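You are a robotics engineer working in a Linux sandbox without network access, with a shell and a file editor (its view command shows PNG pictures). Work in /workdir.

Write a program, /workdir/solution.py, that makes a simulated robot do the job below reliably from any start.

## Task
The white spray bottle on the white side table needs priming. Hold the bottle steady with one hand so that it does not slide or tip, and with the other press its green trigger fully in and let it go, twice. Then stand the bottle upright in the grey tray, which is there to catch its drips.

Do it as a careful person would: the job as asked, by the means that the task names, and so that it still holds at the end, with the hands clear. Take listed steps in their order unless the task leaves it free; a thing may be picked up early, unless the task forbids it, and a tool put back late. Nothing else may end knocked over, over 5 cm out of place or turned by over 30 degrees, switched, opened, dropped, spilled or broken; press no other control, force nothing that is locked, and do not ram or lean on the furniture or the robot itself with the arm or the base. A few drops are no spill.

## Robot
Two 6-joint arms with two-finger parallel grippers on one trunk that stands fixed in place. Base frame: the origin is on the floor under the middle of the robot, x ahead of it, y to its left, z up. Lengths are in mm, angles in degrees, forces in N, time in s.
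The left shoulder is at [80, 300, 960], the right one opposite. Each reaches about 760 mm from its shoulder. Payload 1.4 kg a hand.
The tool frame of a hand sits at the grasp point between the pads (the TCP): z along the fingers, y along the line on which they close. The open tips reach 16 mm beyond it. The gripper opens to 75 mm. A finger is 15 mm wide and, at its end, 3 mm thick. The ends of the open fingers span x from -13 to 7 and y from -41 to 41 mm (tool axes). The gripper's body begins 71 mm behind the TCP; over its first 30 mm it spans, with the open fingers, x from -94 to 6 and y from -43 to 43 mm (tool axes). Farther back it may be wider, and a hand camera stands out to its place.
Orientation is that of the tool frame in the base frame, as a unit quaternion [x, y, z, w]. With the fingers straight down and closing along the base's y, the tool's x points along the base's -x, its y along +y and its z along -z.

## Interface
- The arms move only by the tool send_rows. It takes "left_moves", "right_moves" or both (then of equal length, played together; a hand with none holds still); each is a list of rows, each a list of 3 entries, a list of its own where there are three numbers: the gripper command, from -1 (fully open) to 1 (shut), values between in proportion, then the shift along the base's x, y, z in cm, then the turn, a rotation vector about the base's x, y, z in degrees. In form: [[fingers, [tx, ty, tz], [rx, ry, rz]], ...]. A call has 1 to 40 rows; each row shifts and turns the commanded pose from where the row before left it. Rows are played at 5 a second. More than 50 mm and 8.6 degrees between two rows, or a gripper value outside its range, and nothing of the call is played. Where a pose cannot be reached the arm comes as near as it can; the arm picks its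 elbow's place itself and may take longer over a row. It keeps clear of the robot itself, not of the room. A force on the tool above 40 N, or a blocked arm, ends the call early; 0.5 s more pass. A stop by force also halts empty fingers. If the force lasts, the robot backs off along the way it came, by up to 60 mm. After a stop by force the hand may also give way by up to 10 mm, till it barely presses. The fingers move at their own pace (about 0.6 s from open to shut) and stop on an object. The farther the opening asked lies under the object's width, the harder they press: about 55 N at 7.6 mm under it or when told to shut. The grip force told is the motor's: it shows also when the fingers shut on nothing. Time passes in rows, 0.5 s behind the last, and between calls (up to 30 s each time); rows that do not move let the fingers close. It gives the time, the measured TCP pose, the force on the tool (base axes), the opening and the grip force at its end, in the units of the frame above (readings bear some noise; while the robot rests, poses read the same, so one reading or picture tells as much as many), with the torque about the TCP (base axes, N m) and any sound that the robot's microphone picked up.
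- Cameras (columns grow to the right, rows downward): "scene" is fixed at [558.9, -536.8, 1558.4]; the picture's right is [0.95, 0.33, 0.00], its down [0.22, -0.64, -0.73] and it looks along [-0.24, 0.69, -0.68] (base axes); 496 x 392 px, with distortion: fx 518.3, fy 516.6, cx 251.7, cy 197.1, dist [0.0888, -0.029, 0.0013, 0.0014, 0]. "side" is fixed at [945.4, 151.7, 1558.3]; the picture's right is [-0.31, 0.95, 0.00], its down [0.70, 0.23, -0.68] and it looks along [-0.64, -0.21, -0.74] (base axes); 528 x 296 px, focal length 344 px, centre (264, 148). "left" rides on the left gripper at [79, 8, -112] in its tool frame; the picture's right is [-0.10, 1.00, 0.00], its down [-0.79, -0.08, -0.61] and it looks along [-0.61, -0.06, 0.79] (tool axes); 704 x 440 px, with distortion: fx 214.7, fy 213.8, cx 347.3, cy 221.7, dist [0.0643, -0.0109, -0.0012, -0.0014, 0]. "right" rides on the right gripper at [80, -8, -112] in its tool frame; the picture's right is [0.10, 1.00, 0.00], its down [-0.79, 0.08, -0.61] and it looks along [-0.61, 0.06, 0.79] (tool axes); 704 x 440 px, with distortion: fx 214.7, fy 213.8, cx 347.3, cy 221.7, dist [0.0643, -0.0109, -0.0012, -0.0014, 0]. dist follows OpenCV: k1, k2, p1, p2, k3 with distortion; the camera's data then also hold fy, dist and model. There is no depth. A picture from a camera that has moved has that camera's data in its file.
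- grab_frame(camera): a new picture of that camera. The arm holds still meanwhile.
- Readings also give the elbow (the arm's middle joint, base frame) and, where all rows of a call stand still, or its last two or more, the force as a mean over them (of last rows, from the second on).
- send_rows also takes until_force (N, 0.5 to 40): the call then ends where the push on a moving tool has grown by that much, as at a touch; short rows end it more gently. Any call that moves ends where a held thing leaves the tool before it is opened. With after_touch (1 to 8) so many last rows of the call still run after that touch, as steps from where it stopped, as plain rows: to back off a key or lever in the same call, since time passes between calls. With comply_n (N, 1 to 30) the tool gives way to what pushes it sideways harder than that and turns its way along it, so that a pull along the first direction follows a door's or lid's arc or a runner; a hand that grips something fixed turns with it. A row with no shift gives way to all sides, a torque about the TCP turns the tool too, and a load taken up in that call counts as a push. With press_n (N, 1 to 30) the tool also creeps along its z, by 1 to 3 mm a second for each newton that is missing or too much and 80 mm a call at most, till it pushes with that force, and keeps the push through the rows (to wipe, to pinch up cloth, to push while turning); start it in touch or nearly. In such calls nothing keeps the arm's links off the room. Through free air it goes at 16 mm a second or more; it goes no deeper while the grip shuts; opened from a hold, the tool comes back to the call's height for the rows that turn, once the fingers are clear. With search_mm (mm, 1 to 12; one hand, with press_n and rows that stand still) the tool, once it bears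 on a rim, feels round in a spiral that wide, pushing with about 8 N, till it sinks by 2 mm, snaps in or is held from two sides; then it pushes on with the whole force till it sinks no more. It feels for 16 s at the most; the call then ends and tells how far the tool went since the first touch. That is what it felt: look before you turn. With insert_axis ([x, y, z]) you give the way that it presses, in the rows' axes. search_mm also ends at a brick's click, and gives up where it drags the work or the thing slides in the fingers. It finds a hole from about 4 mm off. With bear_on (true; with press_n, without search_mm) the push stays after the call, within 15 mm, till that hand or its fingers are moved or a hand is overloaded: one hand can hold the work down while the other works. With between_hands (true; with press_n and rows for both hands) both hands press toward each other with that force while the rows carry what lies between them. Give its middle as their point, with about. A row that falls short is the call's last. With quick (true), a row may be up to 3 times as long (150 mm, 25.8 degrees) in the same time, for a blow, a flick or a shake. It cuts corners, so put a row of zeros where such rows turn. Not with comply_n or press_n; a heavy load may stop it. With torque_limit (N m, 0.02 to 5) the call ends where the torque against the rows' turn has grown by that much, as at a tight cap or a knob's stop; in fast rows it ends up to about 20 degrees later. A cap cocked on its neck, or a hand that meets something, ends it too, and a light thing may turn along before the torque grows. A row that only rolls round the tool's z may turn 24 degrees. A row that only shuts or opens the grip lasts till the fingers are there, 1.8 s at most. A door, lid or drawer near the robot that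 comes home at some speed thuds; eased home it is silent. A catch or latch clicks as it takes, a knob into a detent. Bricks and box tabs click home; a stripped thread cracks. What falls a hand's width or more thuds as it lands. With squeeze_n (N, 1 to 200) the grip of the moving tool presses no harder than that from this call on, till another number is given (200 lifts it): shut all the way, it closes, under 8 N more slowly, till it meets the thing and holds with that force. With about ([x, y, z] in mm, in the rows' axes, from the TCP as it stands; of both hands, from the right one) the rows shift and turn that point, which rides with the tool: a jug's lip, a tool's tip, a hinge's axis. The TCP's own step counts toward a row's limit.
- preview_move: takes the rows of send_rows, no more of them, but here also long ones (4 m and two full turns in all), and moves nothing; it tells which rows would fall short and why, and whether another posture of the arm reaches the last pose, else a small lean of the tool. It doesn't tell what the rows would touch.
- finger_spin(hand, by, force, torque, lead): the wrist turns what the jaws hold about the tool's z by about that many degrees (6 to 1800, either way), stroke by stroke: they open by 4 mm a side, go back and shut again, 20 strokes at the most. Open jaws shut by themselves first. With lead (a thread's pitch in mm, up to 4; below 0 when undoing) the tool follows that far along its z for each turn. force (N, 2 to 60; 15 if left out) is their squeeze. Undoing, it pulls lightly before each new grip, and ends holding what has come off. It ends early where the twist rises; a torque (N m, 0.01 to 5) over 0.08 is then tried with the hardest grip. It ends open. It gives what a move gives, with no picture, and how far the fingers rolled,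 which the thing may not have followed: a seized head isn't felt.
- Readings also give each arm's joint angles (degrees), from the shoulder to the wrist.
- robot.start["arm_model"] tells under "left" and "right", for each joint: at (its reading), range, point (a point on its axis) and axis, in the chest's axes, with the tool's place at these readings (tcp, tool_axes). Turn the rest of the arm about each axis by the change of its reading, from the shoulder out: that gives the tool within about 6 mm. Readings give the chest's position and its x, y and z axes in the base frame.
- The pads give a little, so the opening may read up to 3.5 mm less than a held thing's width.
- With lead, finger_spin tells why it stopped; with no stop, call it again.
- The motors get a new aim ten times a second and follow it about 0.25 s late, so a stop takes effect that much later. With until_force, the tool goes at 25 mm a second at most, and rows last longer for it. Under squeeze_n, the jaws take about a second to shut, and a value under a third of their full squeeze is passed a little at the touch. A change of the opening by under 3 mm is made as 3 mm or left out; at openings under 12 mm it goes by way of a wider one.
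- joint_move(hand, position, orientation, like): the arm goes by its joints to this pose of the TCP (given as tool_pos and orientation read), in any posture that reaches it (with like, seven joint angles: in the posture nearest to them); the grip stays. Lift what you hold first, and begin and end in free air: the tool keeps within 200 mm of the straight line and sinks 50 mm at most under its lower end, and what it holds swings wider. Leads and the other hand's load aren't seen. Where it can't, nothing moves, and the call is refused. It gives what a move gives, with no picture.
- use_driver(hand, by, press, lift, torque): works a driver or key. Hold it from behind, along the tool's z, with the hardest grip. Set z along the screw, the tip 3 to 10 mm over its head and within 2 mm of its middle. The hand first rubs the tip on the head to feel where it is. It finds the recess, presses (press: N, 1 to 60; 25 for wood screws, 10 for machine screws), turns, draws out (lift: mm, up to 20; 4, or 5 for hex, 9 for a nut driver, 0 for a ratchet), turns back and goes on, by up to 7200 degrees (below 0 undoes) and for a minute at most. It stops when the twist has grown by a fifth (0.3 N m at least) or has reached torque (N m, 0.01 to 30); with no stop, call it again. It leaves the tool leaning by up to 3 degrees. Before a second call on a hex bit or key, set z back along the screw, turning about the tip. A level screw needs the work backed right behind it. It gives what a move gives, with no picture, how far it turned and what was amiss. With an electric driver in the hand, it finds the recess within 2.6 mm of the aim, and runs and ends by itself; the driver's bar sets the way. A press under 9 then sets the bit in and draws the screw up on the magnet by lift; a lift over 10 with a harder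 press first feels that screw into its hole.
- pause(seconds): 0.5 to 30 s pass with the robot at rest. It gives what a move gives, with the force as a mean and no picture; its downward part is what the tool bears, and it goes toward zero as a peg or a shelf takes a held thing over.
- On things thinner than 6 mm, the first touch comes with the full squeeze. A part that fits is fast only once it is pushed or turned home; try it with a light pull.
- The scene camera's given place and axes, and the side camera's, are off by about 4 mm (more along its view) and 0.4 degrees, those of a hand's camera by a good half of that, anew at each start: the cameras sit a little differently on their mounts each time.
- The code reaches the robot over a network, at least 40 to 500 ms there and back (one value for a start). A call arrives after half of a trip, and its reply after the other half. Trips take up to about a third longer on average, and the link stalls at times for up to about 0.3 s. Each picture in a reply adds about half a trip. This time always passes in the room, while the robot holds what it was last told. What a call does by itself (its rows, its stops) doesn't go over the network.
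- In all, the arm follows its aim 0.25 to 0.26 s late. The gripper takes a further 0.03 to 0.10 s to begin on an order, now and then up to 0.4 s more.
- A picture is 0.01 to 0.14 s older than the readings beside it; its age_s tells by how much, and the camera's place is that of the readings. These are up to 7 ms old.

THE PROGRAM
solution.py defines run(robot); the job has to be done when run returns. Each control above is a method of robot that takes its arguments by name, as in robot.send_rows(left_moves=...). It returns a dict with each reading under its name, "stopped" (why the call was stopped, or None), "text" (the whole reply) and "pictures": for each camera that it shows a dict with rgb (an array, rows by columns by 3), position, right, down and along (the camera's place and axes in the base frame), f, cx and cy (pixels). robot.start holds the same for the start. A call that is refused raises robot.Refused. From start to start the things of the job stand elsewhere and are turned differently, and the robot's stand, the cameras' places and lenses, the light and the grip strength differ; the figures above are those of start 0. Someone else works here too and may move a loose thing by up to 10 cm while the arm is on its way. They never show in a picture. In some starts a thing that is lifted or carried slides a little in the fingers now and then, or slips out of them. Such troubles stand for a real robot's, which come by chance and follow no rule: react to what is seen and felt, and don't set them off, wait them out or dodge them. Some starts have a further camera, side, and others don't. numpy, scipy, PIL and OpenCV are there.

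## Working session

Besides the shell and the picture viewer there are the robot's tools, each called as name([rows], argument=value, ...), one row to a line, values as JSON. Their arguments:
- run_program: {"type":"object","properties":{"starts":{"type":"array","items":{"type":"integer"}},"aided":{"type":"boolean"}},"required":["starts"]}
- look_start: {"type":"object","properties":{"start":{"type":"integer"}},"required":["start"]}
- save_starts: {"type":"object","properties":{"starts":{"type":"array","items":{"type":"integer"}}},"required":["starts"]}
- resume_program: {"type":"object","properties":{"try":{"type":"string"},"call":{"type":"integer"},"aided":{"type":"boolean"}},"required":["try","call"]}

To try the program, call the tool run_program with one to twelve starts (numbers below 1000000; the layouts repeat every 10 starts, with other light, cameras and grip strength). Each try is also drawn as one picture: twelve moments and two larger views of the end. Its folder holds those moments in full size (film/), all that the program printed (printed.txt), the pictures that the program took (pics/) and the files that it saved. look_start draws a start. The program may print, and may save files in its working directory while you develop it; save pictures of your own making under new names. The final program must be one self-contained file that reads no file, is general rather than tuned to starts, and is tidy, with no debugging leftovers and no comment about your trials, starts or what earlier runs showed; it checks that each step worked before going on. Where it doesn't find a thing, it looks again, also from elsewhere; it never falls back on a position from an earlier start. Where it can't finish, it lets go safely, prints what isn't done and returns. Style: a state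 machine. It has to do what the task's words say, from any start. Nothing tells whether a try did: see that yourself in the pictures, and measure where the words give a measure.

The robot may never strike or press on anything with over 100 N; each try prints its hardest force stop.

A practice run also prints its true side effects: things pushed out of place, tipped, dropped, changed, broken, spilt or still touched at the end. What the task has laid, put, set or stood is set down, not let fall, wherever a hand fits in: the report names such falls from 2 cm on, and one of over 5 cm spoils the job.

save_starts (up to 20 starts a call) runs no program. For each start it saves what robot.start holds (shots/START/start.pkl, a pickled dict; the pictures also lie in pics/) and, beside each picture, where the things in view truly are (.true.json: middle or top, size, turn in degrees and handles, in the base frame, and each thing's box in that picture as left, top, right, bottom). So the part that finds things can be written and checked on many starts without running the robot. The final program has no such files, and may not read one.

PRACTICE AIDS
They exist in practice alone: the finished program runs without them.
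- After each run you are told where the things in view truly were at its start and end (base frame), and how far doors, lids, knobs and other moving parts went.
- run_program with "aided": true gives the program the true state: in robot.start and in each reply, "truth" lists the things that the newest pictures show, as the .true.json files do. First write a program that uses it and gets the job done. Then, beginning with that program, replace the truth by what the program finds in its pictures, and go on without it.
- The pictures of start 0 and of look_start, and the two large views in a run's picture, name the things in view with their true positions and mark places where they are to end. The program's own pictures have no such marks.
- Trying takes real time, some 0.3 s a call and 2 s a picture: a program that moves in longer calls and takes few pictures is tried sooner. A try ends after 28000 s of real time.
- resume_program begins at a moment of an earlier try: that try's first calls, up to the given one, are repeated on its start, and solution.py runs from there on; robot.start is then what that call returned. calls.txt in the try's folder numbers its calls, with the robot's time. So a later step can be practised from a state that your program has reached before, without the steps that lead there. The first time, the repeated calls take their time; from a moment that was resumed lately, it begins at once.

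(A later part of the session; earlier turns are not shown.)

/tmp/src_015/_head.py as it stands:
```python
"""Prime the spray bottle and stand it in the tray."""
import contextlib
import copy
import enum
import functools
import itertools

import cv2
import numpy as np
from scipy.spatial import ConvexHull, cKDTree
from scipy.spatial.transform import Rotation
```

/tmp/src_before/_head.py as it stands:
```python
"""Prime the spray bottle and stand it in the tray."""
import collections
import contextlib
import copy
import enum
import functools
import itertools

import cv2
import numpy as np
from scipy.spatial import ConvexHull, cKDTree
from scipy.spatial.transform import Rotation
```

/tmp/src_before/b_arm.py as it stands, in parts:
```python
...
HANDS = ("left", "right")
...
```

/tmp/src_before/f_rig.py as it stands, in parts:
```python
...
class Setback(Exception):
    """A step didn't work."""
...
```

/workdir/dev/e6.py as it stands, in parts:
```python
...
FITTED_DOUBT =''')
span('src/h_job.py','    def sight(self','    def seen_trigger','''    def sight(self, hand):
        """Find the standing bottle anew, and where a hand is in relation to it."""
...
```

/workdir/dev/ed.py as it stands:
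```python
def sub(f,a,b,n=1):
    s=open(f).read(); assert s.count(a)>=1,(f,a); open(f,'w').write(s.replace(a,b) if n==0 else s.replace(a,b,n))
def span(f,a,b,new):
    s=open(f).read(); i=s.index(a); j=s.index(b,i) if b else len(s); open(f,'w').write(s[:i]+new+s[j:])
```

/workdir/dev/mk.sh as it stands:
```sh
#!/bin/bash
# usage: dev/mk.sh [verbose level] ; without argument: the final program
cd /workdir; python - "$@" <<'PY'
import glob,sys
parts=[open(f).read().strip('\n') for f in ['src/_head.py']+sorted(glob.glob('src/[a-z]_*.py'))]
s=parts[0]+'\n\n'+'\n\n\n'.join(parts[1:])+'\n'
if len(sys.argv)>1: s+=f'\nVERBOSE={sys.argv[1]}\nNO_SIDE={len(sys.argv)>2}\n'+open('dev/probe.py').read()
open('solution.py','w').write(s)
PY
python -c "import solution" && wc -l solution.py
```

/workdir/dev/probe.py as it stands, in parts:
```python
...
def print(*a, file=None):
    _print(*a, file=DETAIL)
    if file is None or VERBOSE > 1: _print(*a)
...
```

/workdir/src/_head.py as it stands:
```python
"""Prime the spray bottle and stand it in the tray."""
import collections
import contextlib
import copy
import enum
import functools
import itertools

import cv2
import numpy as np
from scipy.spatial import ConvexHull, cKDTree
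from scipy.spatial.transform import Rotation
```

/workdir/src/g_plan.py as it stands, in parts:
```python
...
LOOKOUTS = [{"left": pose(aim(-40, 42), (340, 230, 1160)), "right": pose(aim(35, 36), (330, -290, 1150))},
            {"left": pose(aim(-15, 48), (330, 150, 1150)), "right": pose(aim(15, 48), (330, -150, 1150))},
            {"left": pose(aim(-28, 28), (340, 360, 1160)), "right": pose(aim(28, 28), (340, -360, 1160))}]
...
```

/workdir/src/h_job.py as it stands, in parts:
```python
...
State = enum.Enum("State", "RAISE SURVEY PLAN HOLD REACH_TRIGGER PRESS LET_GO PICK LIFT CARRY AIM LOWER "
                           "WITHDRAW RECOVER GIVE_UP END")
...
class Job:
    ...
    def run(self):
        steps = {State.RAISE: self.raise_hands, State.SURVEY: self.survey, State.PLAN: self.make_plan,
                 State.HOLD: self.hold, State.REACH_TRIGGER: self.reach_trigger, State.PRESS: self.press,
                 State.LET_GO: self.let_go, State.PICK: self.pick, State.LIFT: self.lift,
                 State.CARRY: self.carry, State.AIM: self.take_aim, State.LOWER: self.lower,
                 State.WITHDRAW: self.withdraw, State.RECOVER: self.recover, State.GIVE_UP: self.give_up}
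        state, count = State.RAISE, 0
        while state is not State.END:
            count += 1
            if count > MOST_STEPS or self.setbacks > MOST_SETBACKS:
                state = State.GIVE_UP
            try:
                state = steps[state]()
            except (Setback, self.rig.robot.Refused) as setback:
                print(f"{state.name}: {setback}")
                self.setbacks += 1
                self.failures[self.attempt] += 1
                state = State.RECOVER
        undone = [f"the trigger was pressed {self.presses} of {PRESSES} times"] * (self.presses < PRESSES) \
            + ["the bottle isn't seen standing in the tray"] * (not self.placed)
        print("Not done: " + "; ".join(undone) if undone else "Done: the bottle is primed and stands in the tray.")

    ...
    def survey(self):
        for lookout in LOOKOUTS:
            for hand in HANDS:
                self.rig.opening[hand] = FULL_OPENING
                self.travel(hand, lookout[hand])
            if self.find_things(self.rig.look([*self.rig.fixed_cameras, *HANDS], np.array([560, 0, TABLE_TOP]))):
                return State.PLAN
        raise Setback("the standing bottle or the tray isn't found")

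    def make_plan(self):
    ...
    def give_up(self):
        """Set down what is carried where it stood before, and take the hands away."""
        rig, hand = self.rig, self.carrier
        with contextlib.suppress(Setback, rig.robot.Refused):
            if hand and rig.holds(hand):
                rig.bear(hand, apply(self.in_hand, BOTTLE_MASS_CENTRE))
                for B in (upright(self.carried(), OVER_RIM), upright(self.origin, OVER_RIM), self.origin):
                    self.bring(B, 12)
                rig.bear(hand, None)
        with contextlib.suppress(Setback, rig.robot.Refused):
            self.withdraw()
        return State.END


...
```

resume_program(try="029_start55", call=78, aided=true)

```text
start 55: the program ran to its end; ended at 906 s after 423 calls; force stops 0; side effects: spray tipped; spray is still touched; picture: runs/033_start55/film.png
truly, at the start (base frame, mm): spray bottle middle [444.0, -97.0, 955.0], turned 53.0 degrees; spray bottle trigger middle [422.0, -126.0, 1045.0], turned to -0.0 degrees (shut 0.0, open 20.0); housing tray top [601.0, -83.0, 823.0], turned 42.0 degrees; housing tray middle [601.0, -83.0, 834.0], turned 42.0 degrees; rubber stamp middle [668.0, 152.0, 859.0], turned -90.0 degrees; workpiece pallet middle [582.0, 590.0, 823.0], turned -90.0 degrees
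truly, at the end (base frame, mm): spray bottle middle [155.0, 52.0, 176.0], turned -27.0 degrees; housing tray top [601.0, -83.0, 823.0], turned 42.0 degrees
truly, parts that move: spray bottle trigger turns from 0 (shut) to 20 (open) degrees: -0 at the start, -0 to -0 on the way, -0 at the end
standing bottle or the tray isn't found
#234 542s recover B [441.6 -94.1 819.7] -126 t0.0 | true [158.1  50.   42. ] 154 t39
#234 542s withdraw B [441.6 -94.1 819.7] -126 t0.0 | true [158.1  50.   42. ] 154 t39
SURVEY: the standing bottle or the tray isn't found
#253 578s recover B [441.6 -94.1 819.7] -126 t0.0 | true [158.1  50.   42. ] 154 t39
#253 578s withdraw B [441.6 -94.1 819.7] -126 t0.0 | true [158.1  50.   42. ] 154 t39
SURVEY: the standing bottle or the tray isn't found
#272 615s recover B [441.6 -94.1 819.7] -126 t0.0 | true [158.1  50.   42. ] 154 t39
#272 615s withdraw B [441.6 -94.1 819.7] -126 t0.0 | true [158.1  50.   42. ] 154 t39
SURVEY: the standing bottle or the tray isn't found
#291 651s recover B [441.6 -94.1 819.7] -126 t0.0 | true [158.1  50.   42. ] 154 t39
#291 651s withdraw B [441.6 -94.1 819.7] -126 t0.0 | true [158.1  50.   42. ] 154 t39
SURVEY: the standing bottle or the tray isn't found
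#310 688s recover B [441.6 -94.1 819.7] -126 t0.0 | true [158.1  50.   42. ] 154 t39
#310 688s withdraw B [441.6 -94.1 819.7] -126 t0.0 | true [158.1  50.   42. ] 154 t39
SURVEY: the standing bottle or the tray isn't found
#329 725s recover B [441.6 -94.1 819.7] -126 t0.0 | true [157.1  51.   41. ] 154 t40
#329 725s withdraw B [441.6 -94.1 819.7] -126 t0.0 | true [157.1  51.   41. ] 154 t40
SURVEY: the standing bottle or the tray isn't found
#348 762s recover B [441.6 -94.1 819.7] -126 t0.0 | true [157.1  51.   41. ] 154 t40
#348 762s withdraw B [441.6 -94.1 819.7] -126 t0.0 | true [157.1  51.   41. ] 154 t40
SURVEY: the standing bottle or the tray isn't found
#367 799s recover B [441.6 -94.1 819.7] -126 t0.0 | true [157.1  51.   41. ] 154 t40
#367 799s withdraw B [441.6 -94.1 819.7] -126 t0.0 | true [157.1  51.   41. ] 154 t40
SURVEY: the standing bottle or the tray isn't found
#386 836s recover B [441.6 -94.1 819.7] -126 t0.0 | true [157.1  51.   41. ] 154 t40
#386 836s withdraw B [441.6 -94.1 819.7] -126 t0.0 | true [157.1  51.   41. ] 154 t40
SURVEY: the standing bottle or the tray isn't found
#405 873s recover B [441.6 -94.1 819.7] -126 t0.0 | true [157.  51.  41.] 153 t40
#405 873s withdraw B [441.6 -94.1 819.7] -126 t0.0 | true [157.  51.  41.] 153 t40
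SURVEY: the standing bottle or the tray isn't found
#423 905s withdraw B [441.6 -94.1 819.7] -126 t0.0 | true [157.  51.  41.] 153 t40
#423 905s give_up B [441.6 -94.1 819.7] -126 t0.0 | true [157.  51.  41.] 153 t40
Not done: the bottle isn't seen standing in the tray
cpu 168.883384108
```

```bash
cd /workdir; python - <<'E'
import sys; sys.path.insert(0,'dev')
from ed import *
sub('src/h_job.py','''        for lookout in LOOKOUTS:
            for hand in HANDS:''','''        for lookout in 3 * LOOKOUTS:
            for hand in HANDS:''')
sub('src/h_job.py','''        raise Setback("the standing bottle or the tray isn't found")
''','''        print("SURVEY: the standing bottle or the tray isn't found")
        return State.GIVE_UP
''')
sub('src/h_job.py','''            except (Setback, self.rig.robot.Refused) as setback:
''','''            except Exception as setback:  # a refused call or an unusable picture is a setback, too
''')
sub('src/h_job.py','contextlib.suppress(Setback, rig.robot.Refused)','contextlib.suppress(Exception)',0)
E
dev/mk.sh 1 noside
```

```text
1695 solution.py
```

run_program(starts=[60,61,62,63,64,65,66,67,68,69])

```text
start 60: the program ran to its end; ended at 250 s after 239 calls; force stops 0; side effects: none; picture: runs/034_start60/film.png
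truly, at the start (base frame, mm): spray bottle middle [418.0, -116.0, 955.0], turned -151.0 degrees; spray bottle trigger middle [450.0, -98.0, 1045.0], turned to -0.0 degrees (shut 0.0, open 20.0); housing tray top [575.0, 103.0, 823.0], turned -50.0 degrees; rubber stamp middle [621.0, 240.0, 859.0], turned -90.0 degrees; housing tray middle [575.0, 103.0, 834.0], turned -50.0 degrees; workpiece pallet middle [582.0, 590.0, 823.0], turned -90.0 degrees
truly, at the end (base frame, mm): spray bottle middle [580.0, 101.0, 958.0], turned 129.0 degrees; spray bottle trigger middle [603.0, 73.0, 1048.0], turned to -0.0 degrees (shut 0.0, open 20.0); housing tray top [575.0, 103.0, 823.0], turned -50.0 degrees; rubber stamp middle [621.0, 240.0, 859.0], turned -90.0 degrees; housing tray middle [575.0, 103.0, 834.0], turned -50.0 degrees
truly, parts that move: spray bottle trigger turns from 0 (shut) to 20 (open) degrees: -0 at the start, -0 to 20 on the way, -0 at the end
#7 plan right az0/p30/w23 az-110/p-0/w30
#74 plan right az0/p20/w30 (array([467.3, -51.8, 820. ]), 0)
#143 plan left az0/p10/w30 (array([580. , 102.1, 823.1]), -50)
Done: the bottle is primed and stands in the tray.
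cpu 26 pictures 94 setbacks 0

start 61: the program ran to its end; ended at 275 s after 284 calls; force stops 0; side effects: none; picture: runs/034_start61/film.png
truly, at the start (base frame, mm): spray bottle middle [396.0, -133.0, 955.0], turned 163.0 degrees; spray bottle trigger middle [432.0, -143.0, 1045.0], turned to -0.0 degrees (shut 0.0, open 20.0); housing tray top [436.0, 220.0, 823.0], turned -90.0 degrees; housing tray middle [436.0, 220.0, 834.0], turned -90.0 degrees; rubber stamp middle [586.0, 240.0, 859.0], turned -90.0 degrees; workpiece pallet middle [532.0, 590.0, 823.0], turned -90.0 degrees
truly, at the end (base frame, mm): spray bottle middle [437.0, 224.0, 958.0], turned -97.0 degrees; spray bottle trigger middle [442.0, 261.0, 1048.0], turned to -0.0 degrees (shut 0.0, open 20.0); housing tray top [436.0, 220.0, 823.0], turned -90.0 degrees; housing tray middle [436.0, 220.0, 834.0], turned -90.0 degrees; rubber stamp middle [586.0, 240.0, 859.0], turned -90.0 degrees
truly, parts that move: spray bottle trigger turns from 0 (shut) to 20 (open) degrees: -0 at the start, -0 to 20 on the way, -0 at the end
#7 plan right az0/p20/w30 (array([ 395.2, -130.5,  820. ]), 58)
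#92 plan right az0/p30/w56 az-110/p-0/w30
#157 plan right az0/p-0/w30 (array([434.5, 221.1, 823.5]), 83)
Done: the bottle is primed and stands in the tray.
cpu 38 pictures 121 setbacks 0

start 62: the program ran to its end; ended at 238 s after 198 calls; force stops 0; side effects: none; picture: runs/034_start62/film.png
truly, at the start (base frame, mm): spray bottle middle [541.0, -108.0, 955.0], turned -169.0 degrees; spray bottle trigger middle [577.0, -100.0, 1045.0], turned to -0.0 degrees (shut 0.0, open 20.0); housing tray top [692.0, 35.0, 823.0], turned 34.0 degrees; rubber stamp middle [718.0, 204.0, 859.0], turned -90.0 degrees; housing tray middle [692.0, 35.0, 834.0], turned 34.0 degrees; workpiece pallet middle [632.0, 640.0, 823.0], turned -90.0 degrees
truly, at the end (base frame, mm): spray bottle middle [698.0, 36.0, 958.0], turned -146.0 degrees; spray bottle trigger middle [728.0, 57.0, 1048.0], turned to -0.0 degrees (shut 0.0, open 20.0); housing tray top [692.0, 35.0, 823.0], turned 34.0 degrees
truly, parts that move: spray bottle trigger turns from 0 (shut) to 20 (open) degrees: -0 at the start, -0 to 20 on the way, -0 at the end
#7 plan right az0/p30/w56 az-100/p-4/w30
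#66 plan right az0/p-0/w30 (array([694.5,  31.4, 822.9]), 34)
LIFT: the bottle has slipped in the right hand
#97 plan right az0/p-0/w30 (array([694.1,  32.1, 822.9]), 34)
Done: the bottle is primed and stands in the tray.
cpu 22 pictures 82 setbacks 1

start 63: the program ran to its end; ended at 605 s after 508 calls; force stops 0; side effects: none; picture: runs/034_start63/film.png
truly, at the start (base frame, mm): spray bottle middle [478.0, 0.0, 955.0], turned 54.0 degrees; spray bottle trigger middle [456.0, -30.0, 1045.0], turned to -0.0 degrees (shut 0.0, open 20.0); housing tray top [711.0, 109.0, 823.0], turned -31.0 degrees; rubber stamp middle [718.0, 337.0, 859.0], turned -90.0 degrees; housing tray middle [711.0, 109.0, 834.0], turned -31.0 degrees; workpiece pallet middle [632.0, 640.0, 823.0], turned -90.0 degrees
truly, at the end (base frame, mm): spray bottle middle [712.0, 111.0, 958.0], turned -33.0 degrees; spray bottle trigger middle [681.0, 131.0, 1048.0], turned to -0.0 degrees (shut 0.0, open 20.0); housing tray top [711.0, 109.0, 823.0], turned -31.0 degrees
truly, parts that move: spray bottle trigger turns from 0 (shut) to 20 (open) degrees: -0 at the start, -0 to 20 on the way, -0 at the end
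#7 plan right az180/p38/w23 az110/p-0/w30
#77 plan right az180/p-0/w30 (array([550.6,  34.9, 820. ]), -171)
LIFT: the right arm stopped (stopped (right hand): the held thing left the tool; the commanded pose is now the measured one)
#108 plan right az180/p8/w30 (array([544.1,  34.8, 820. ]), -172)
#179 plan left az180/p-0/w30 (array([711. , 108.5, 823.7]), 149)
LIFT: the bottle has slipped in the left hand
#222 plan left az180/p-0/w30 (array([713.5, 105.8, 824. ]), 149)
AIM: the carried bottle or the tray isn't seen
#354 plan left az180/p-0/w30 (array([713.5, 106.1, 824.3]), 149)
LIFT: the bottle has slipped in the left hand
#385 plan left az180/p-0/w30 (array([717.7, 101.2, 824.5]), 149)
LIFT: the bottle has slipped in the left hand
#416 plan left az180/p-0/w30 (array([716.3, 101.7, 824.5]), 149)
Done: the bottle is primed and stands in the tray.
cpu 60 pictures 196 setbacks 5

start 64: the program ran to its end; ended at 245 s after 153 calls; force stops 0; side effects: none; picture: runs/034_start64/film.png
truly, at the start (base frame, mm): spray bottle middle [418.0, -95.0, 955.0], turned 154.0 degrees; spray bottle trigger middle [451.0, -111.0, 1045.0], turned to -0.0 degrees (shut 0.0, open 20.0); housing tray top [585.0, 37.0, 823.0], turned 108.0 degrees; rubber stamp middle [592.0, 190.0, 859.0], turned -90.0 degrees; workpiece pallet middle [582.0, 540.0, 823.0], turned -90.0 degrees; housing tray middle [585.0, 37.0, 834.0], turned 108.0 degrees
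truly, at the end (base frame, mm): spray bottle middle [580.0, 29.0, 958.0], turned 116.0 degrees; spray bottle trigger middle [596.0, -4.0, 1048.0], turned to -0.0 degrees (shut 0.0, open 20.0); housing tray top [585.0, 37.0, 823.0], turned 108.0 degrees; rubber stamp middle [592.0, 190.0, 859.0], turned -90.0 degrees
truly, parts that move: spray bottle trigger turns from 0 (shut) to 20 (open) degrees: -0 at the start, -0 to 20 on the way, -0 at the end
#7 plan left az0/p30/w56 az95/p-0/w30
#61 plan left az0/p-0/w30 (array([581.6,  35.4, 823.2]), -64)
Done: the bottle is primed and stands in the tray.
cpu 17 pictures 61 setbacks 0

start 65: the program ran to its end; ended at 164 s after 138 calls; force stops 0; side effects: none; picture: runs/034_start65/film.png
truly, at the start (base frame, mm): spray bottle middle [444.0, -97.0, 955.0], turned 53.0 degrees; spray bottle trigger middle [422.0, -126.0, 1045.0], turned to -0.0 degrees (shut 0.0, open 20.0); housing tray top [601.0, -83.0, 823.0], turned 42.0 degrees; housing tray middle [601.0, -83.0, 834.0], turned 42.0 degrees; rubber stamp middle [668.0, 152.0, 859.0], turned -90.0 degrees; workpiece pallet middle [582.0, 590.0, 823.0], turned -90.0 degrees
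truly, at the end (base frame, mm): spray bottle middle [601.0, -83.0, 958.0], turned 43.0 degrees; spray bottle trigger middle [575.0, -108.0, 1048.0], turned to -0.0 degrees (shut 0.0, open 20.0); housing tray top [601.0, -83.0, 823.0], turned 42.0 degrees
truly, parts that move: spray bottle trigger turns from 0 (shut) to 20 (open) degrees: -0 at the start, -0 to 20 on the way, -0 at the end
#7 plan right az180/p38/w23 az110/p-0/w30
#69 plan right az180/p8/w30 (array([602.9, -83.6, 822.4]), -138)
Done: the bottle is primed and stands in the tray.
cpu 16 pictures 51 setbacks 0

start 66: the program ran to its end; ended at 425 s after 462 calls; force stops 0; side effects: none; picture: runs/034_start66/film.png
truly, at the start (base frame, mm): spray bottle middle [419.0, -94.0, 955.0], turned 41.0 degrees; spray bottle trigger middle [392.0, -118.0, 1045.0], turned to -0.0 degrees (shut 0.0, open 20.0); housing tray top [671.0, 127.0, 823.0], turned 92.0 degrees; rubber stamp middle [714.0, 240.0, 859.0], turned -90.0 degrees; housing tray middle [671.0, 127.0, 834.0], turned 92.0 degrees; workpiece pallet middle [582.0, 590.0, 823.0], turned -90.0 degrees
truly, at the end (base frame, mm): spray bottle middle [669.0, 130.0, 958.0], turned -66.0 degrees; spray bottle trigger middle [654.0, 164.0, 1048.0], turned to -0.0 degrees (shut 0.0, open 20.0); housing tray top [671.0, 127.0, 823.0], turned 92.0 degrees
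truly, parts that move: spray bottle trigger turns from 0 (shut) to 20 (open) degrees: -0 at the start, -0 to 20 on the way, -0 at the end
#7 plan right az180/p38/w23 az110/p-0/w30
#68 plan right az180/p8/w30 (array([494.8, -27. , 820. ]), 177)
LIFT: the bottle has slipped in the right hand
#104 plan right az180/p8/w30 (array([490.1, -27.1, 820. ]), 175)
#173 plan left az180/p-0/w30 (array([668. , 129. , 823.5]), 114)
AIM: the carried bottle or the tray isn't seen
#360 plan left az180/p-0/w30 (array([668.1, 132.5, 824.5]), 113)
Done: the bottle is primed and stands in the tray.
cpu 57 pictures 215 setbacks 2

start 67: the program ran to its end; ended at 259 s after 229 calls; force stops 0; side effects: none; picture: runs/034_start67/film.png
truly, at the start (base frame, mm): spray bottle middle [358.0, -114.0, 955.0], turned 165.0 degrees; spray bottle trigger middle [394.0, -123.0, 1045.0], turned to -0.0 degrees (shut 0.0, open 20.0); housing tray top [440.0, 47.0, 823.0], turned 154.0 degrees; rubber stamp middle [583.0, 190.0, 859.0], turned -90.0 degrees; housing tray middle [440.0, 47.0, 834.0], turned 154.0 degrees; workpiece pallet middle [532.0, 540.0, 823.0], turned -90.0 degrees; cylinder housing middle [698.0, 606.0, 825.0], turned -90.0 degrees
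truly, at the end (base frame, mm): spray bottle middle [445.0, 45.0, 958.0], turned 153.0 degrees; spray bottle trigger middle [477.0, 29.0, 1048.0], turned to -0.0 degrees (shut 0.0, open 20.0); housing tray top [440.0, 47.0, 823.0], turned 154.0 degrees; housing tray middle [440.0, 47.0, 834.0], turned 154.0 degrees; rubber stamp middle [583.0, 190.0, 859.0], turned -90.0 degrees
truly, parts that move: spray bottle trigger turns from 0 (shut) to 20 (open) degrees: -0 at the start, -0 to 20 on the way, -0 at the end
#7 plan left az0/p20/w30 (array([ 356.4, -111.6,  820. ]), -45)
#75 plan left az0/p30/w56 az105/p8/w30
#143 plan left az0/p10/w30 (array([446.2,  50.5, 823. ]), -26)
Done: the bottle is primed and stands in the tray.
cpu 26 pictures 80 setbacks 0

start 68: the program ran to its end; ended at 386 s after 302 calls; force stops 0; side effects: none; picture: runs/034_start68/film.png
truly, at the start (base frame, mm): spray bottle middle [415.0, -46.0, 955.0], turned 160.0 degrees; spray bottle trigger middle [450.0, -58.0, 1045.0], turned to -0.0 degrees (shut 0.0, open 20.0); housing tray top [627.0, -29.0, 823.0], turned 59.0 degrees; rubber stamp middle [618.0, 145.0, 859.0], turned -90.0 degrees; workpiece pallet middle [532.0, 590.0, 823.0], turned -90.0 degrees; housing tray middle [627.0, -29.0, 834.0], turned 59.0 degrees
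truly, at the end (base frame, mm): spray bottle middle [628.0, -24.0, 958.0], turned -132.0 degrees; spray bottle trigger middle [653.0, 3.0, 1048.0], turned to -0.0 degrees (shut 0.0, open 20.0); housing tray top [627.0, -29.0, 823.0], turned 59.0 degrees; rubber stamp middle [618.0, 145.0, 859.0], turned -90.0 degrees
truly, parts that move: spray bottle trigger turns from 0 (shut) to 20 (open) degrees: -0 at the start, -0 to 20 on the way, -0 at the end
#7 plan left az0/p30/w56 az95/p-0/w30
#66 plan left az0/p20/w30 (array([484.8, -35.1, 820. ]), -6)
LIFT: the bottle has slipped in the left hand
#104 plan left az0/p20/w30 (array([482.5, -33.5, 820. ]), -6)
CARRY: the bottle has slipped in the left hand
#150 plan right az0/p-0/w30 (array([634.2, -20.4, 823. ]), 53)
LIFT: the bottle has slipped in the right hand
#193 plan right az0/p-0/w30 (array([636. , -20.8, 823.1]), 53)
Done: the bottle is primed and stands in the tray.
cpu 38 pictures 122 setbacks 3

start 69: the program ran to its end; ended at 204 s after 172 calls; force stops 0; side effects: none; picture: runs/034_start69/film.png
truly, at the start (base frame, mm): spray bottle middle [476.0, -34.0, 955.0], turned 13.0 degrees; spray bottle trigger middle [440.0, -42.0, 1045.0], turned to -0.0 degrees (shut 0.0, open 20.0); housing tray top [702.0, -47.0, 823.0], turned 49.0 degrees; workpiece pallet middle [582.0, 540.0, 823.0], turned -90.0 degrees; rubber stamp middle [719.0, 190.0, 859.0], turned -90.0 degrees; housing tray middle [702.0, -47.0, 834.0], turned 49.0 degrees
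truly, at the end (base frame, mm): spray bottle middle [700.0, -46.0, 958.0], turned 43.0 degrees; spray bottle trigger middle [673.0, -71.0, 1048.0], turned to -0.0 degrees (shut 0.0, open 20.0); housing tray top [702.0, -47.0, 823.0], turned 49.0 degrees
truly, parts that move: spray bottle trigger turns from 0 (shut) to 20 (open) degrees: -0 at the start, -0 to 20 on the way, -0 at the end
#7 plan right az180/p38/w23 az110/p-0/w30
#80 plan right az180/p-0/w30 (array([704.6, -43.8, 823.1]), -138)
Done: the bottle is primed and stands in the tray.
cpu 17 pictures 62 setbacks 0
```

```bash
cd /workdir; ls; ls src dev | head -100; wc -l src/*; cat dev/mk.sh
```

```text
dev
k0.py
m2.py
mont.py
pics
runs
shots
solution.py
src
start0
summ.py
dev:
base.py
c1.py
cam.py
e1.py
e2.py
e3.py
e4.py
e5.py
e6.py
e7.py
e8.py
e9.py
ed.py
exp_common.py
f1.py
f2.py
f3.py
f4.py
fingerfit.py
fingerfit2.py
g1.py
g2.py
g3.py
g4.py
h1.py
h2.py
h3.py
kin.py
mk.sh
mkx.sh
mv.py
o1.py
o2.py
p1.py
p2.py
p3.py
probe.py
q1.py
q10.py
q11.py
q2.py
q3.py
q4.py
q5.py
q6.py
q7.py
q8.py
q9.py
r1.py
resume.py
s1.py
s1.sh
s2.py
s3.py
s4.py
s5.py
s5.sh
s6.py
s7.py
s7.sh
shape.json
shapefit.py
t1.py
t10.py
t11.py
t12.py
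t13.py
t14.py
t15.py
t16.py
t2.py
t3.py
t4.py
t5.py
t6.py
t7.py
t8.py
t9.py
v1.py
v2.py
v3.py
v4.py
v5.py
x1.py
x2.py
x20.py
x21.py
x22.py
x23.py
x24.py
x25.py

src:
_head.py
a_geom.py
b_arm.py
c_shapes.py
d_vision.py
e_find.py
   13 src/_head.py
   74 src/a_geom.py
   72 src/b_arm.py
  139 src/c_shapes.py
  249 src/d_vision.py
  213 src/e_find.py
  206 src/f_rig.py
  214 src/g_plan.py
  423 src/h_job.py
 1603 total
#!/bin/bash
# usage: dev/mk.sh [verbose level] ; without argument: the final program
cd /workdir; python - "$@" <<'PY'
import glob,sys
parts=[open(f).read().strip('\n') for f in ['src/_head.py']+sorted(glob.glob('src/[a-z]_*.py'))]
s=parts[0]+'\n\n'+'\n\n\n'.join(parts[1:])+'\n'
if len(sys.argv)>1: s+=f'\nVERBOSE={sys.argv[1]}\nNO_SIDE={len(sys.argv)>2}\n'+open('dev/probe.py').read()
open('solution.py','w').write(s)
PY
python -c "import solution" && wc -l solution.py
```

```bash
cd /workdir; cat src/h_job.py
```

```text
# ---------------------------------------------------------------- the job

State = enum.Enum("State", "RAISE SURVEY PLAN HOLD REACH_TRIGGER PRESS LET_GO PICK LIFT CARRY AIM LOWER "
                           "WITHDRAW RECOVER GIVE_UP END")
PRESSES = 2
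PINCH_OPENING = 38.0  # narrower than the pressed trigger and the neck, yet too wide to slip off its tip
PINCH_SHIFT = np.array([-5.0, 0.0, 0.0])  # how the middle between the fingers moves as the trigger goes in
PRESSED_WIDTH = 55.0
NECK_WIDTHS = (25.0, 37.0)
MOST_SETBACKS, MOST_PICKS, MOST_STEPS = 20, 16, 400


class Job:
    """The state machine: each state is a method that returns the next state or raises a Setback."""

    def __init__(self, robot):
        self.rig = Rig(robot)
        self.bottle = self.tray = self.stamp = None
        self.presses = self.picks = self.aims = self.setbacks = 0
        self.placed = False
        self.grasps = {}      # of the hands that are at the bottle, in the order they came
        self.failures = collections.Counter()  # of each hand with each grasp
        self.attempt = None   # the hand and grasp being tried
        self.plan = None      # what the next states carry out
        self.carrier = None   # the hand that has taken the bottle up
        self.in_hand = None   # the bottle's pose in that hand
        self.grip_picture = None  # what that hand's camera showed between the fingers
        self.origin = None    # where it stood before
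        self.goal = None      # where it is to be set down

    def run(self):
        steps = {State.RAISE: self.raise_hands, State.SURVEY: self.survey, State.PLAN: self.make_plan,
                 State.HOLD: self.hold, State.REACH_TRIGGER: self.reach_trigger, State.PRESS: self.press,
                 State.LET_GO: self.let_go, State.PICK: self.pick, State.LIFT: self.lift,
                 State.CARRY: self.carry, State.AIM: self.take_aim, State.LOWER: self.lower,
                 State.WITHDRAW: self.withdraw, State.RECOVER: self.recover, State.GIVE_UP: self.give_up}
        state, count = State.RAISE, 0
        while state is not State.END:
            count += 1
            if count > MOST_STEPS or self.setbacks > MOST_SETBACKS:
                state = State.GIVE_UP
            try:
                state = steps[state]()
            except Exception as setback:  # a refused call or an unusable picture is a setback, too
                print(f"{state.name}: {setback}")
                self.setbacks += 1
                self.failures[self.attempt] += 1
                state = State.RECOVER
        undone = [f"the trigger was pressed {self.presses} of {PRESSES} times"] * (self.presses < PRESSES) \
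            + ["the bottle isn't seen standing in the tray"] * (not self.placed)
        print("Not done: " + "; ".join(undone) if undone else "Done: the bottle is primed and stands in the tray.")

    # ---- looking

    def find_things(self, views):
        """Find the standing bottle, the tray and the stamp in these views."""
        found = find_bottle(views)
        if not found:
            return False
        self.bottle, kept = found
        self.rig.misreading = {hand: Misreading(hand) for hand in HANDS}
        self.rig.learn(kept)
        views = [view.behind(self.bottle) for view in updated(views, kept)]
        self.stamp = find_stamp(views)
        found = find_tray(views, self.tray, self.bottle)
        if found:
            self.tray = found[0]
        return bool(found)

    def sight(self, hand):
        """Find the standing bottle anew, and where a hand is in relation to it."""
        bottle = Thing(bottle_shape(), self.bottle.T)
        kept = locate(self.rig.look([hand, *self.rig.fixed_cameras], apply(bottle.T, COLLAR)), bottle, [0, 40])
        if hand not in names(kept) or not within(bottle.T, self.bottle.T, 20, 8):
            raise Setback(f"the {hand} hand doesn't see the bottle where it stood")
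        self.rig.learn(kept)
        self.bottle = bottle

    def close_up(self, hand):
        """Correct a hand's place before the bottle; if its picture is unclear, make sure that the bottle still stands there."""
        rig, collar = self.rig, apply(self.bottle.T, COLLAR)
        view, = rig.look([hand], collar)
        view.doubt = SIGHTED_HAND_DOUBT
        kept = locate([view], Thing(bottle_shape(), self.bottle.T, PINNED), [0, 24])
        if kept and within(kept[0].error @ view.tool, rig.tool(hand), 25, 9):
            return rig.learn(kept)
        bottle = Thing(bottle_shape(), self.bottle.T)
        if not (locate(rig.look([*rig.fixed_cameras, other(hand)], collar), bottle, [0, 20])
                and within(bottle.T, self.bottle.T, 8, 6)):
            raise Setback(f"the bottle has shifted before the {hand} hand")

    def seen_trigger(self, hand):
        view, = self.rig.look([hand], apply(self.bottle.T, COLLAR))
        return trigger_angle(lock_on(view, self.bottle, [0, 20])[1], self.bottle)

    def has_slid(self):
        """Whether the bottle shows elsewhere between the fingers than when it was last watched."""
        view, = self.rig.look([self.carrier], self.carried()[:3, 3])
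        likeness = cv2.matchTemplate(between_fingers(view), self.grip_picture[12:-12], cv2.TM_CCOEFF_NORMED)
        return abs(np.argmax(likeness) - 12) > 2 or likeness.max() < 0.8

    def watch(self, may_have_dropped=False):
        """Find the carried bottle and the tray in the same pictures. Returns whether both are seen."""
        rig, hand = self.rig, self.carrier
        views = rig.look([*rig.fixed_cameras, other(hand), hand], self.carried()[:3, 3])
        self.grip_picture = between_fingers(views[-1])
        poses = [self.carried()] + [upright(self.carried(), height) for height in (0, TRAY_HEIGHT)] * may_have_dropped
        guesses = [Thing(bottle_shape(), B, LOOSE) for B in poses]
        found = find_tray([view.behind(*guesses) for view in views[:-1]], self.tray, guesses[0])
        tray, tray_views = found or (self.tray, [])
        bottle, bottle_views = likeliest(updated(views, tray_views, FITTED_DOUBT), guesses, [0, 30])
        if not set(names(bottle_views)) - {hand}:
            return False
        views = [view for view in views if view.name in names(tray_views + bottle_views)]
        things = [bottle] + [tray] * bool(tray_views)
        fitted = updated(views, tray_views + bottle_views)
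        fit(fitted, things, (3, 2.5, 2.5), [thing.T for thing in things] + [view.error for view in views])
        rig.learn(fitted)
        self.bottle, self.tray, self.in_hand = bottle, tray, inv(rig.tool(hand)) @ bottle.T
        return bool(tray_views)

    # ---- choosing ways

    def surroundings(self, *skins):
        if self.tray:
            skins += (apply(self.tray.T, self.tray.shape.skin),)
        if self.stamp is not None:
            skins += (STAMP_SKIN + self.stamp,)
        return Obstacles(*skins)

    def free(self, poses):
        """Those of the poses in which the bottle stands well clear of the other things."""
        things = self.surroundings().tree
        return [B for B in poses if things.query(apply(B, BOTTLE_BASE))[0].min() > 15]

    def free_stops(self, start):
        """Poses in which the bottle can stand on the table, at start or on the way to the tray."""
        here, there = start[:3, 3], self.tray.T[:3, 3]
        return self.free([pose(rz(yaw_of(start) + turn), (*(here + share * (there - here))[:2], TABLE_TOP))
                          for share in (0, 0.3, 0.6) for turn in range(0, 360, 15)])

    def free_carry(self, hand, in_hand, start, goal, around):
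        """The bottle's poses on a free way from above start to above goal, or None."""
        path = carry_path(hand, in_hand, start, goal, self.tray.T)
        if path and around.clearance(np.concatenate([apply(B, BOTTLE_BASE) for B in path])) > 10 \
                and around.admit(hand, goal @ inv(in_hand), 60) \
                and all(around.of_arm(hand, B @ inv(in_hand), 30) > 15 for B in path[::2]):
            return path
        return None

    def priming_plan(self):
        B = self.bottle.T
        for _, holder, hold, pinch in priming_ways(B, self.failures, self.surroundings()):
            arm = arm_skin(holder, joints_for(holder, B @ hold.T), hold.width)
            if self.surroundings(arm).admit(other(holder), B @ pinch.T, pinch.opening):
                return holder, hold, pinch
        return None

    def priming_places(self):
        """Poses in which the hands get at the bottle in many good ways, and what each costs."""
        around, start = self.surroundings(), self.bottle.T
        places = [B for B in self.free_stops(start) if not within(B, start, 20, 10)]
        worths = np.array([sum(way[0] for way in priming_ways(B, self.failures, around)[:15]) for B in places])
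        return places, 80 / (worths + 0.1) + [norm(B[:3, 3] - start[:3, 3]) / 300 for B in places]

    def carrying_plan(self, goals, costs):
        B, around = self.bottle.T, self.surroundings()
        for hand, grasp, goal in first_moves(B, self.free_stops(B), goals, costs, self.failures):
            if around.admit(hand, B @ grasp.T, grasp.opening) and self.free_carry(hand, inv(grasp.T), B, goal, around):
                return hand, grasp, goal
        raise Setback("no way to carry the bottle is within reach")

    def way_to(self, goal):
        around = self.surroundings(self.rig.skin(other(self.carrier)))
        return self.free_carry(self.carrier, self.in_hand, self.carried(), goal, around)

    # ---- moving

    def travel(self, hand, T):
        """Take an empty hand to T through free air."""
        rig = self.rig
        if not within(rig.tool(hand), T, 40, 12):
            skins = [apply(self.bottle.T, self.bottle.shape.skin)] if self.bottle else []
            path = route(hand, rig.tool(hand), T, rig.opening[hand], self.surroundings(rig.skin(other(hand)), *skins))
            if path is None:
                raise Setback(f"the {hand} hand has no free way")
            rig.follow(hand, path)

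    def approach(self, hand, grasp):
        """Bring an open hand in to a grasp, looking again at each stage."""
        rig, self.attempt = self.rig, (hand, grasp)
        rig.opening[hand] = grasp.opening
        self.travel(hand, standoff(hand, self.bottle.T @ grasp.T)[0])
        self.sight(hand)
        self.grasps[hand] = grasp
        for back, mm in ((75, 15), (40, 8), (0, 6)):
            rig.settle(hand, backed(self.bottle.T @ grasp.T, back), mm)
            self.close_up(hand)
        rig.settle(hand, self.bottle.T @ grasp.T, 5)

    def post_watcher(self, hand):
        """Bring the free hand's camera to where it sees the goal, out of the other arm's way, and gauge it there."""
        rig, watcher = self.rig, other(hand)
        path = carry_path(hand, self.in_hand, self.bottle.T, self.goal, self.tray.T) or [self.bottle.T]
        poses = path[::3] + [self.goal]
        tools = [B @ inv(self.in_hand) for B in poses]
        postures = [joints_for(hand, T) for T in tools + [standoff(hand, tools[-1])[0]]]
        arms = [arm_skin(hand, q, 60) for q in postures if q is not None]
        swept = self.surroundings(*arms, *[apply(B, self.bottle.shape.skin[::7]) for B in poses])
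        options = vantages(watcher, self.goal[:3, 3], cKDTree(np.concatenate(arms[-2:])), rig.fixed_cameras.values())
        for T in options + [lookout[watcher] for lookout in LOOKOUTS]:
            if swept.of_arm(watcher, T, FULL_OPENING) > 55:
                self.travel(watcher, T)
                views = rig.look([watcher], apply(self.bottle.T, COLLAR))
                return rig.learn(locate(views, Thing(bottle_shape(), self.bottle.T, PINNED), [0, 30, 60]))
        raise Setback("the free hand has no place out of the way")

    def carried(self):
        return self.rig.tool(self.carrier) @ self.in_hand

    def convey(self, path):
        """Lead the carried bottle from where it is along these poses."""
        tools = [B @ inv(self.in_hand) for B in [self.carried()] + path]
        self.rig.convey(self.carrier, tools, apply(self.in_hand, BOTTLE_MASS_CENTRE))

    def bring(self, B, mm, tries=3):
        """Bring the carried bottle straight to B, making up for what the soft arm falls short by."""
        for _ in range(tries):
            if not within(self.carried(), B, 2.5, 1.5):
                self.convey(between(self.carried(), B, mm)[1:])

    def check_hold(self):
        holder, hold, _ = self.plan
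        if abs(self.rig.width(holder) - hold.width) > 7 or not self.rig.holds(holder):
            raise Setback("the bottle isn't held")

    # ---- the states

    def raise_hands(self):
        for hand in HANDS:
            self.rig.line(hand, pose(aim(0, 42), (380, self.rig.tool(hand)[1, 3], 1160)), 30)
        return State.SURVEY

    def survey(self):
        for lookout in 3 * LOOKOUTS:
            for hand in HANDS:
                self.rig.opening[hand] = FULL_OPENING
                self.travel(hand, lookout[hand])
            if self.find_things(self.rig.look([*self.rig.fixed_cameras, *HANDS], np.array([560, 0, TABLE_TOP]))):
                return State.PLAN
        print("SURVEY: the standing bottle or the tray isn't found")
        return State.GIVE_UP

    def make_plan(self):
        self.placed = in_tray(self.bottle.T, self.tray.T)
        if self.presses < PRESSES:
            self.plan = self.priming_plan()
            if self.plan:
                return State.HOLD
            goals, costs = self.priming_places()
        elif self.placed:
            return State.END
        else:
            goals, costs = tray_poses(self.tray.T)
        if not goals or self.picks >= MOST_PICKS:
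            return State.GIVE_UP
        self.plan = self.carrying_plan(goals, costs)
        return State.PICK

    def hold(self):
        holder, hold, _ = self.plan
        self.approach(holder, hold)
        self.rig.grip(holder, 0)
        self.check_hold()
        return State.REACH_TRIGGER

    def reach_trigger(self):
        holder, _, pinch = self.plan
        self.approach(other(holder), pinch)
        return State.PRESS

    def press(self):
        rig, hand = self.rig, other(self.plan[0])
        self.check_hold()
        rig.settle(hand, self.bottle.T @ shifted(self.plan[2].T, PINCH_SHIFT), 5)
        rig.grip(hand, PINCH_OPENING)
        angle = self.seen_trigger(hand)
        felt = rig.holds(hand) and rig.width(hand) < PRESSED_WIDTH
        if not (felt if angle is None else angle >= TRIGGER_TRAVEL - (6 if felt else 0)):
            raise Setback("the trigger didn't go fully in")
        self.presses += 1
        return State.LET_GO

    def let_go(self):
        hand = other(self.plan[0])
        self.rig.grip(hand, FULL_OPENING)
        for _ in range(2):
            self.rig.settle(hand, self.bottle.T @ self.plan[2].T, 5)
            self.close_up(hand)
            if (self.seen_trigger(hand) or 0) < TRIGGER_TRAVEL / 4:
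                return State.PRESS if self.presses < PRESSES else State.WITHDRAW
        raise Setback("the trigger didn't come back")

    def pick(self):
        rig = self.rig
        hand, grasp, self.goal = self.plan
        self.picks, self.aims = self.picks + 1, 0
        self.approach(hand, grasp)
        rig.grip(hand, 0)
        if not (rig.holds(hand) and NECK_WIDTHS[0] < rig.width(hand) < NECK_WIDTHS[1]):
            raise Setback("the fingers didn't close on the neck")
        self.origin, self.in_hand = self.bottle.T, inv(rig.tool(hand)) @ self.bottle.T
        self.post_watcher(hand)
        self.carrier, self.attempt = hand, None
        return State.LIFT

    def lift(self):
        above = borne(self.carried(), self.tray.T)
        self.rig.bear(self.carrier, apply(self.in_hand, BOTTLE_MASS_CENTRE))
        self.bring(above, 14)
        return State.AIM

    def take_aim(self):
        """Look at the carried bottle and the tray, and choose between carrying on and setting down."""
        tray = self.tray.T
        for_tray = in_tray(self.goal, tray)
        if not (self.watch() or self.watch(may_have_dropped=True)) and for_tray:
            raise Setback("the carried bottle or the tray isn't seen")
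        if for_tray:
            half_turns = round(wrap(yaw_of(tray) - yaw_of(self.tray.T)) / 180)
            self.goal = self.tray.T @ pose(rz(180 * half_turns)) @ inv(tray) @ self.goal
        elif self.surroundings().tree.query(apply(self.goal, BOTTLE_BASE))[0].min() < 8:
            raise Setback("the place to set the bottle down isn't free")
        above = borne(self.goal, self.tray.T)
        if not within(self.carried(), above, 25, 12):
            self.aims = 0
            return State.CARRY
        self.aims += 1
        if within(self.carried(), above, *((4, 2.5) if for_tray else (12, 4))):
            return State.LOWER
        if self.aims > 3:
            if tilt_of(self.carried()) < 5 and (not for_tray or base_margin(self.carried(), self.tray.T) > 4):
                return State.LOWER
            raise Setback("the bottle doesn't come to rest over its place")
        self.bring(above, 10)
        return State.AIM

    def carry(self):
        """Go on toward the goal; look again on having risen before the tray, or where the bottle slides."""
        path = self.way_to(self.goal)
        if path is None:
            raise Setback("the way to set the bottle down isn't free")
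        if self.carried()[2, 3] < path[0][2, 3] - 7:
            self.bring(path[0], 12, tries=2)
        for before, B in zip(path, path[1:]):
            rising = B[2, 3] > before[2, 3]
            self.bring(B, 30, tries=3 if rising or B is path[-1] else 1)
            if rising or self.has_slid():
                break
        return State.AIM

    def lower(self):
        for height, tries in ((27, 3), (12, 2), (-3, 1)):
            if self.carried()[2, 3] > self.goal[2, 3] + height:
                self.bring(shifted(self.goal, height * UP), 7, tries)
        self.rig.bear(self.carrier, None)
        self.watch()
        if self.carried()[2, 3] - self.goal[2, 3] > 9 or tilt_of(self.carried()) > 7:
            raise Setback("the bottle doesn't stand flat")
        self.carrier = None
        return State.WITHDRAW

    def withdraw(self):
        rig = self.rig
        for hand in reversed(list(self.grasps)):
            rig.grip(hand, self.grasps[hand].opening)
            T = rig.tool(hand)
            rig.line(hand, backed(T, 40), 8)
            rig.line(hand, backed(T, 75), 12)
            del self.grasps[hand]
            rig.line(hand, standoff(hand, T)[0], 20)
            self.travel(hand, LOOKOUTS[0][hand])
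        return State.SURVEY

    def recover(self):
        """With the bottle in the hand, set it down at the nearest place; else clear the hands and look again."""
        rig, hand = self.rig, self.carrier
        rig.pause()
        if not (hand and rig.holds(hand)):
            self.carrier = None
            rig.command.clear()
            return State.WITHDRAW
        places = self.free_stops(self.origin)
        if rig.has_slipped(hand):
            rig.gripped[hand] = rig.width(hand)
            self.in_hand = inv(rig.tool(hand)) @ upright(self.carried(), 0)
            places.append(self.goal)
        self.watch(may_have_dropped=True)
        B = self.carried()
        below = pose(rz(yaw_of(B)), (*B[:2, 3], TABLE_TOP))
        if B[2, 3] < TABLE_TOP + 10 and tilt_of(B) < 12:
            self.goal = below
            return State.LOWER
        places = sorted(places + self.free([below]), key=lambda place: norm(departure(place, B, B[:3, 3])))
        self.goal = next(filter(self.way_to, places), None)
        return State.GIVE_UP if self.goal is None else State.LIFT

    def give_up(self):
        """Set down what is carried where it stood before, and take the hands away."""
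        rig, hand = self.rig, self.carrier
            if hand and rig.holds(hand):
                rig.bear(hand, apply(self.in_hand, BOTTLE_MASS_CENTRE))
                for B in (upright(self.carried(), OVER_RIM), upright(self.origin, OVER_RIM), self.origin):
                    self.bring(B, 12)
                rig.bear(hand, None)
            self.withdraw()
        return State.END


def run(robot):
    Job(robot).run()
```

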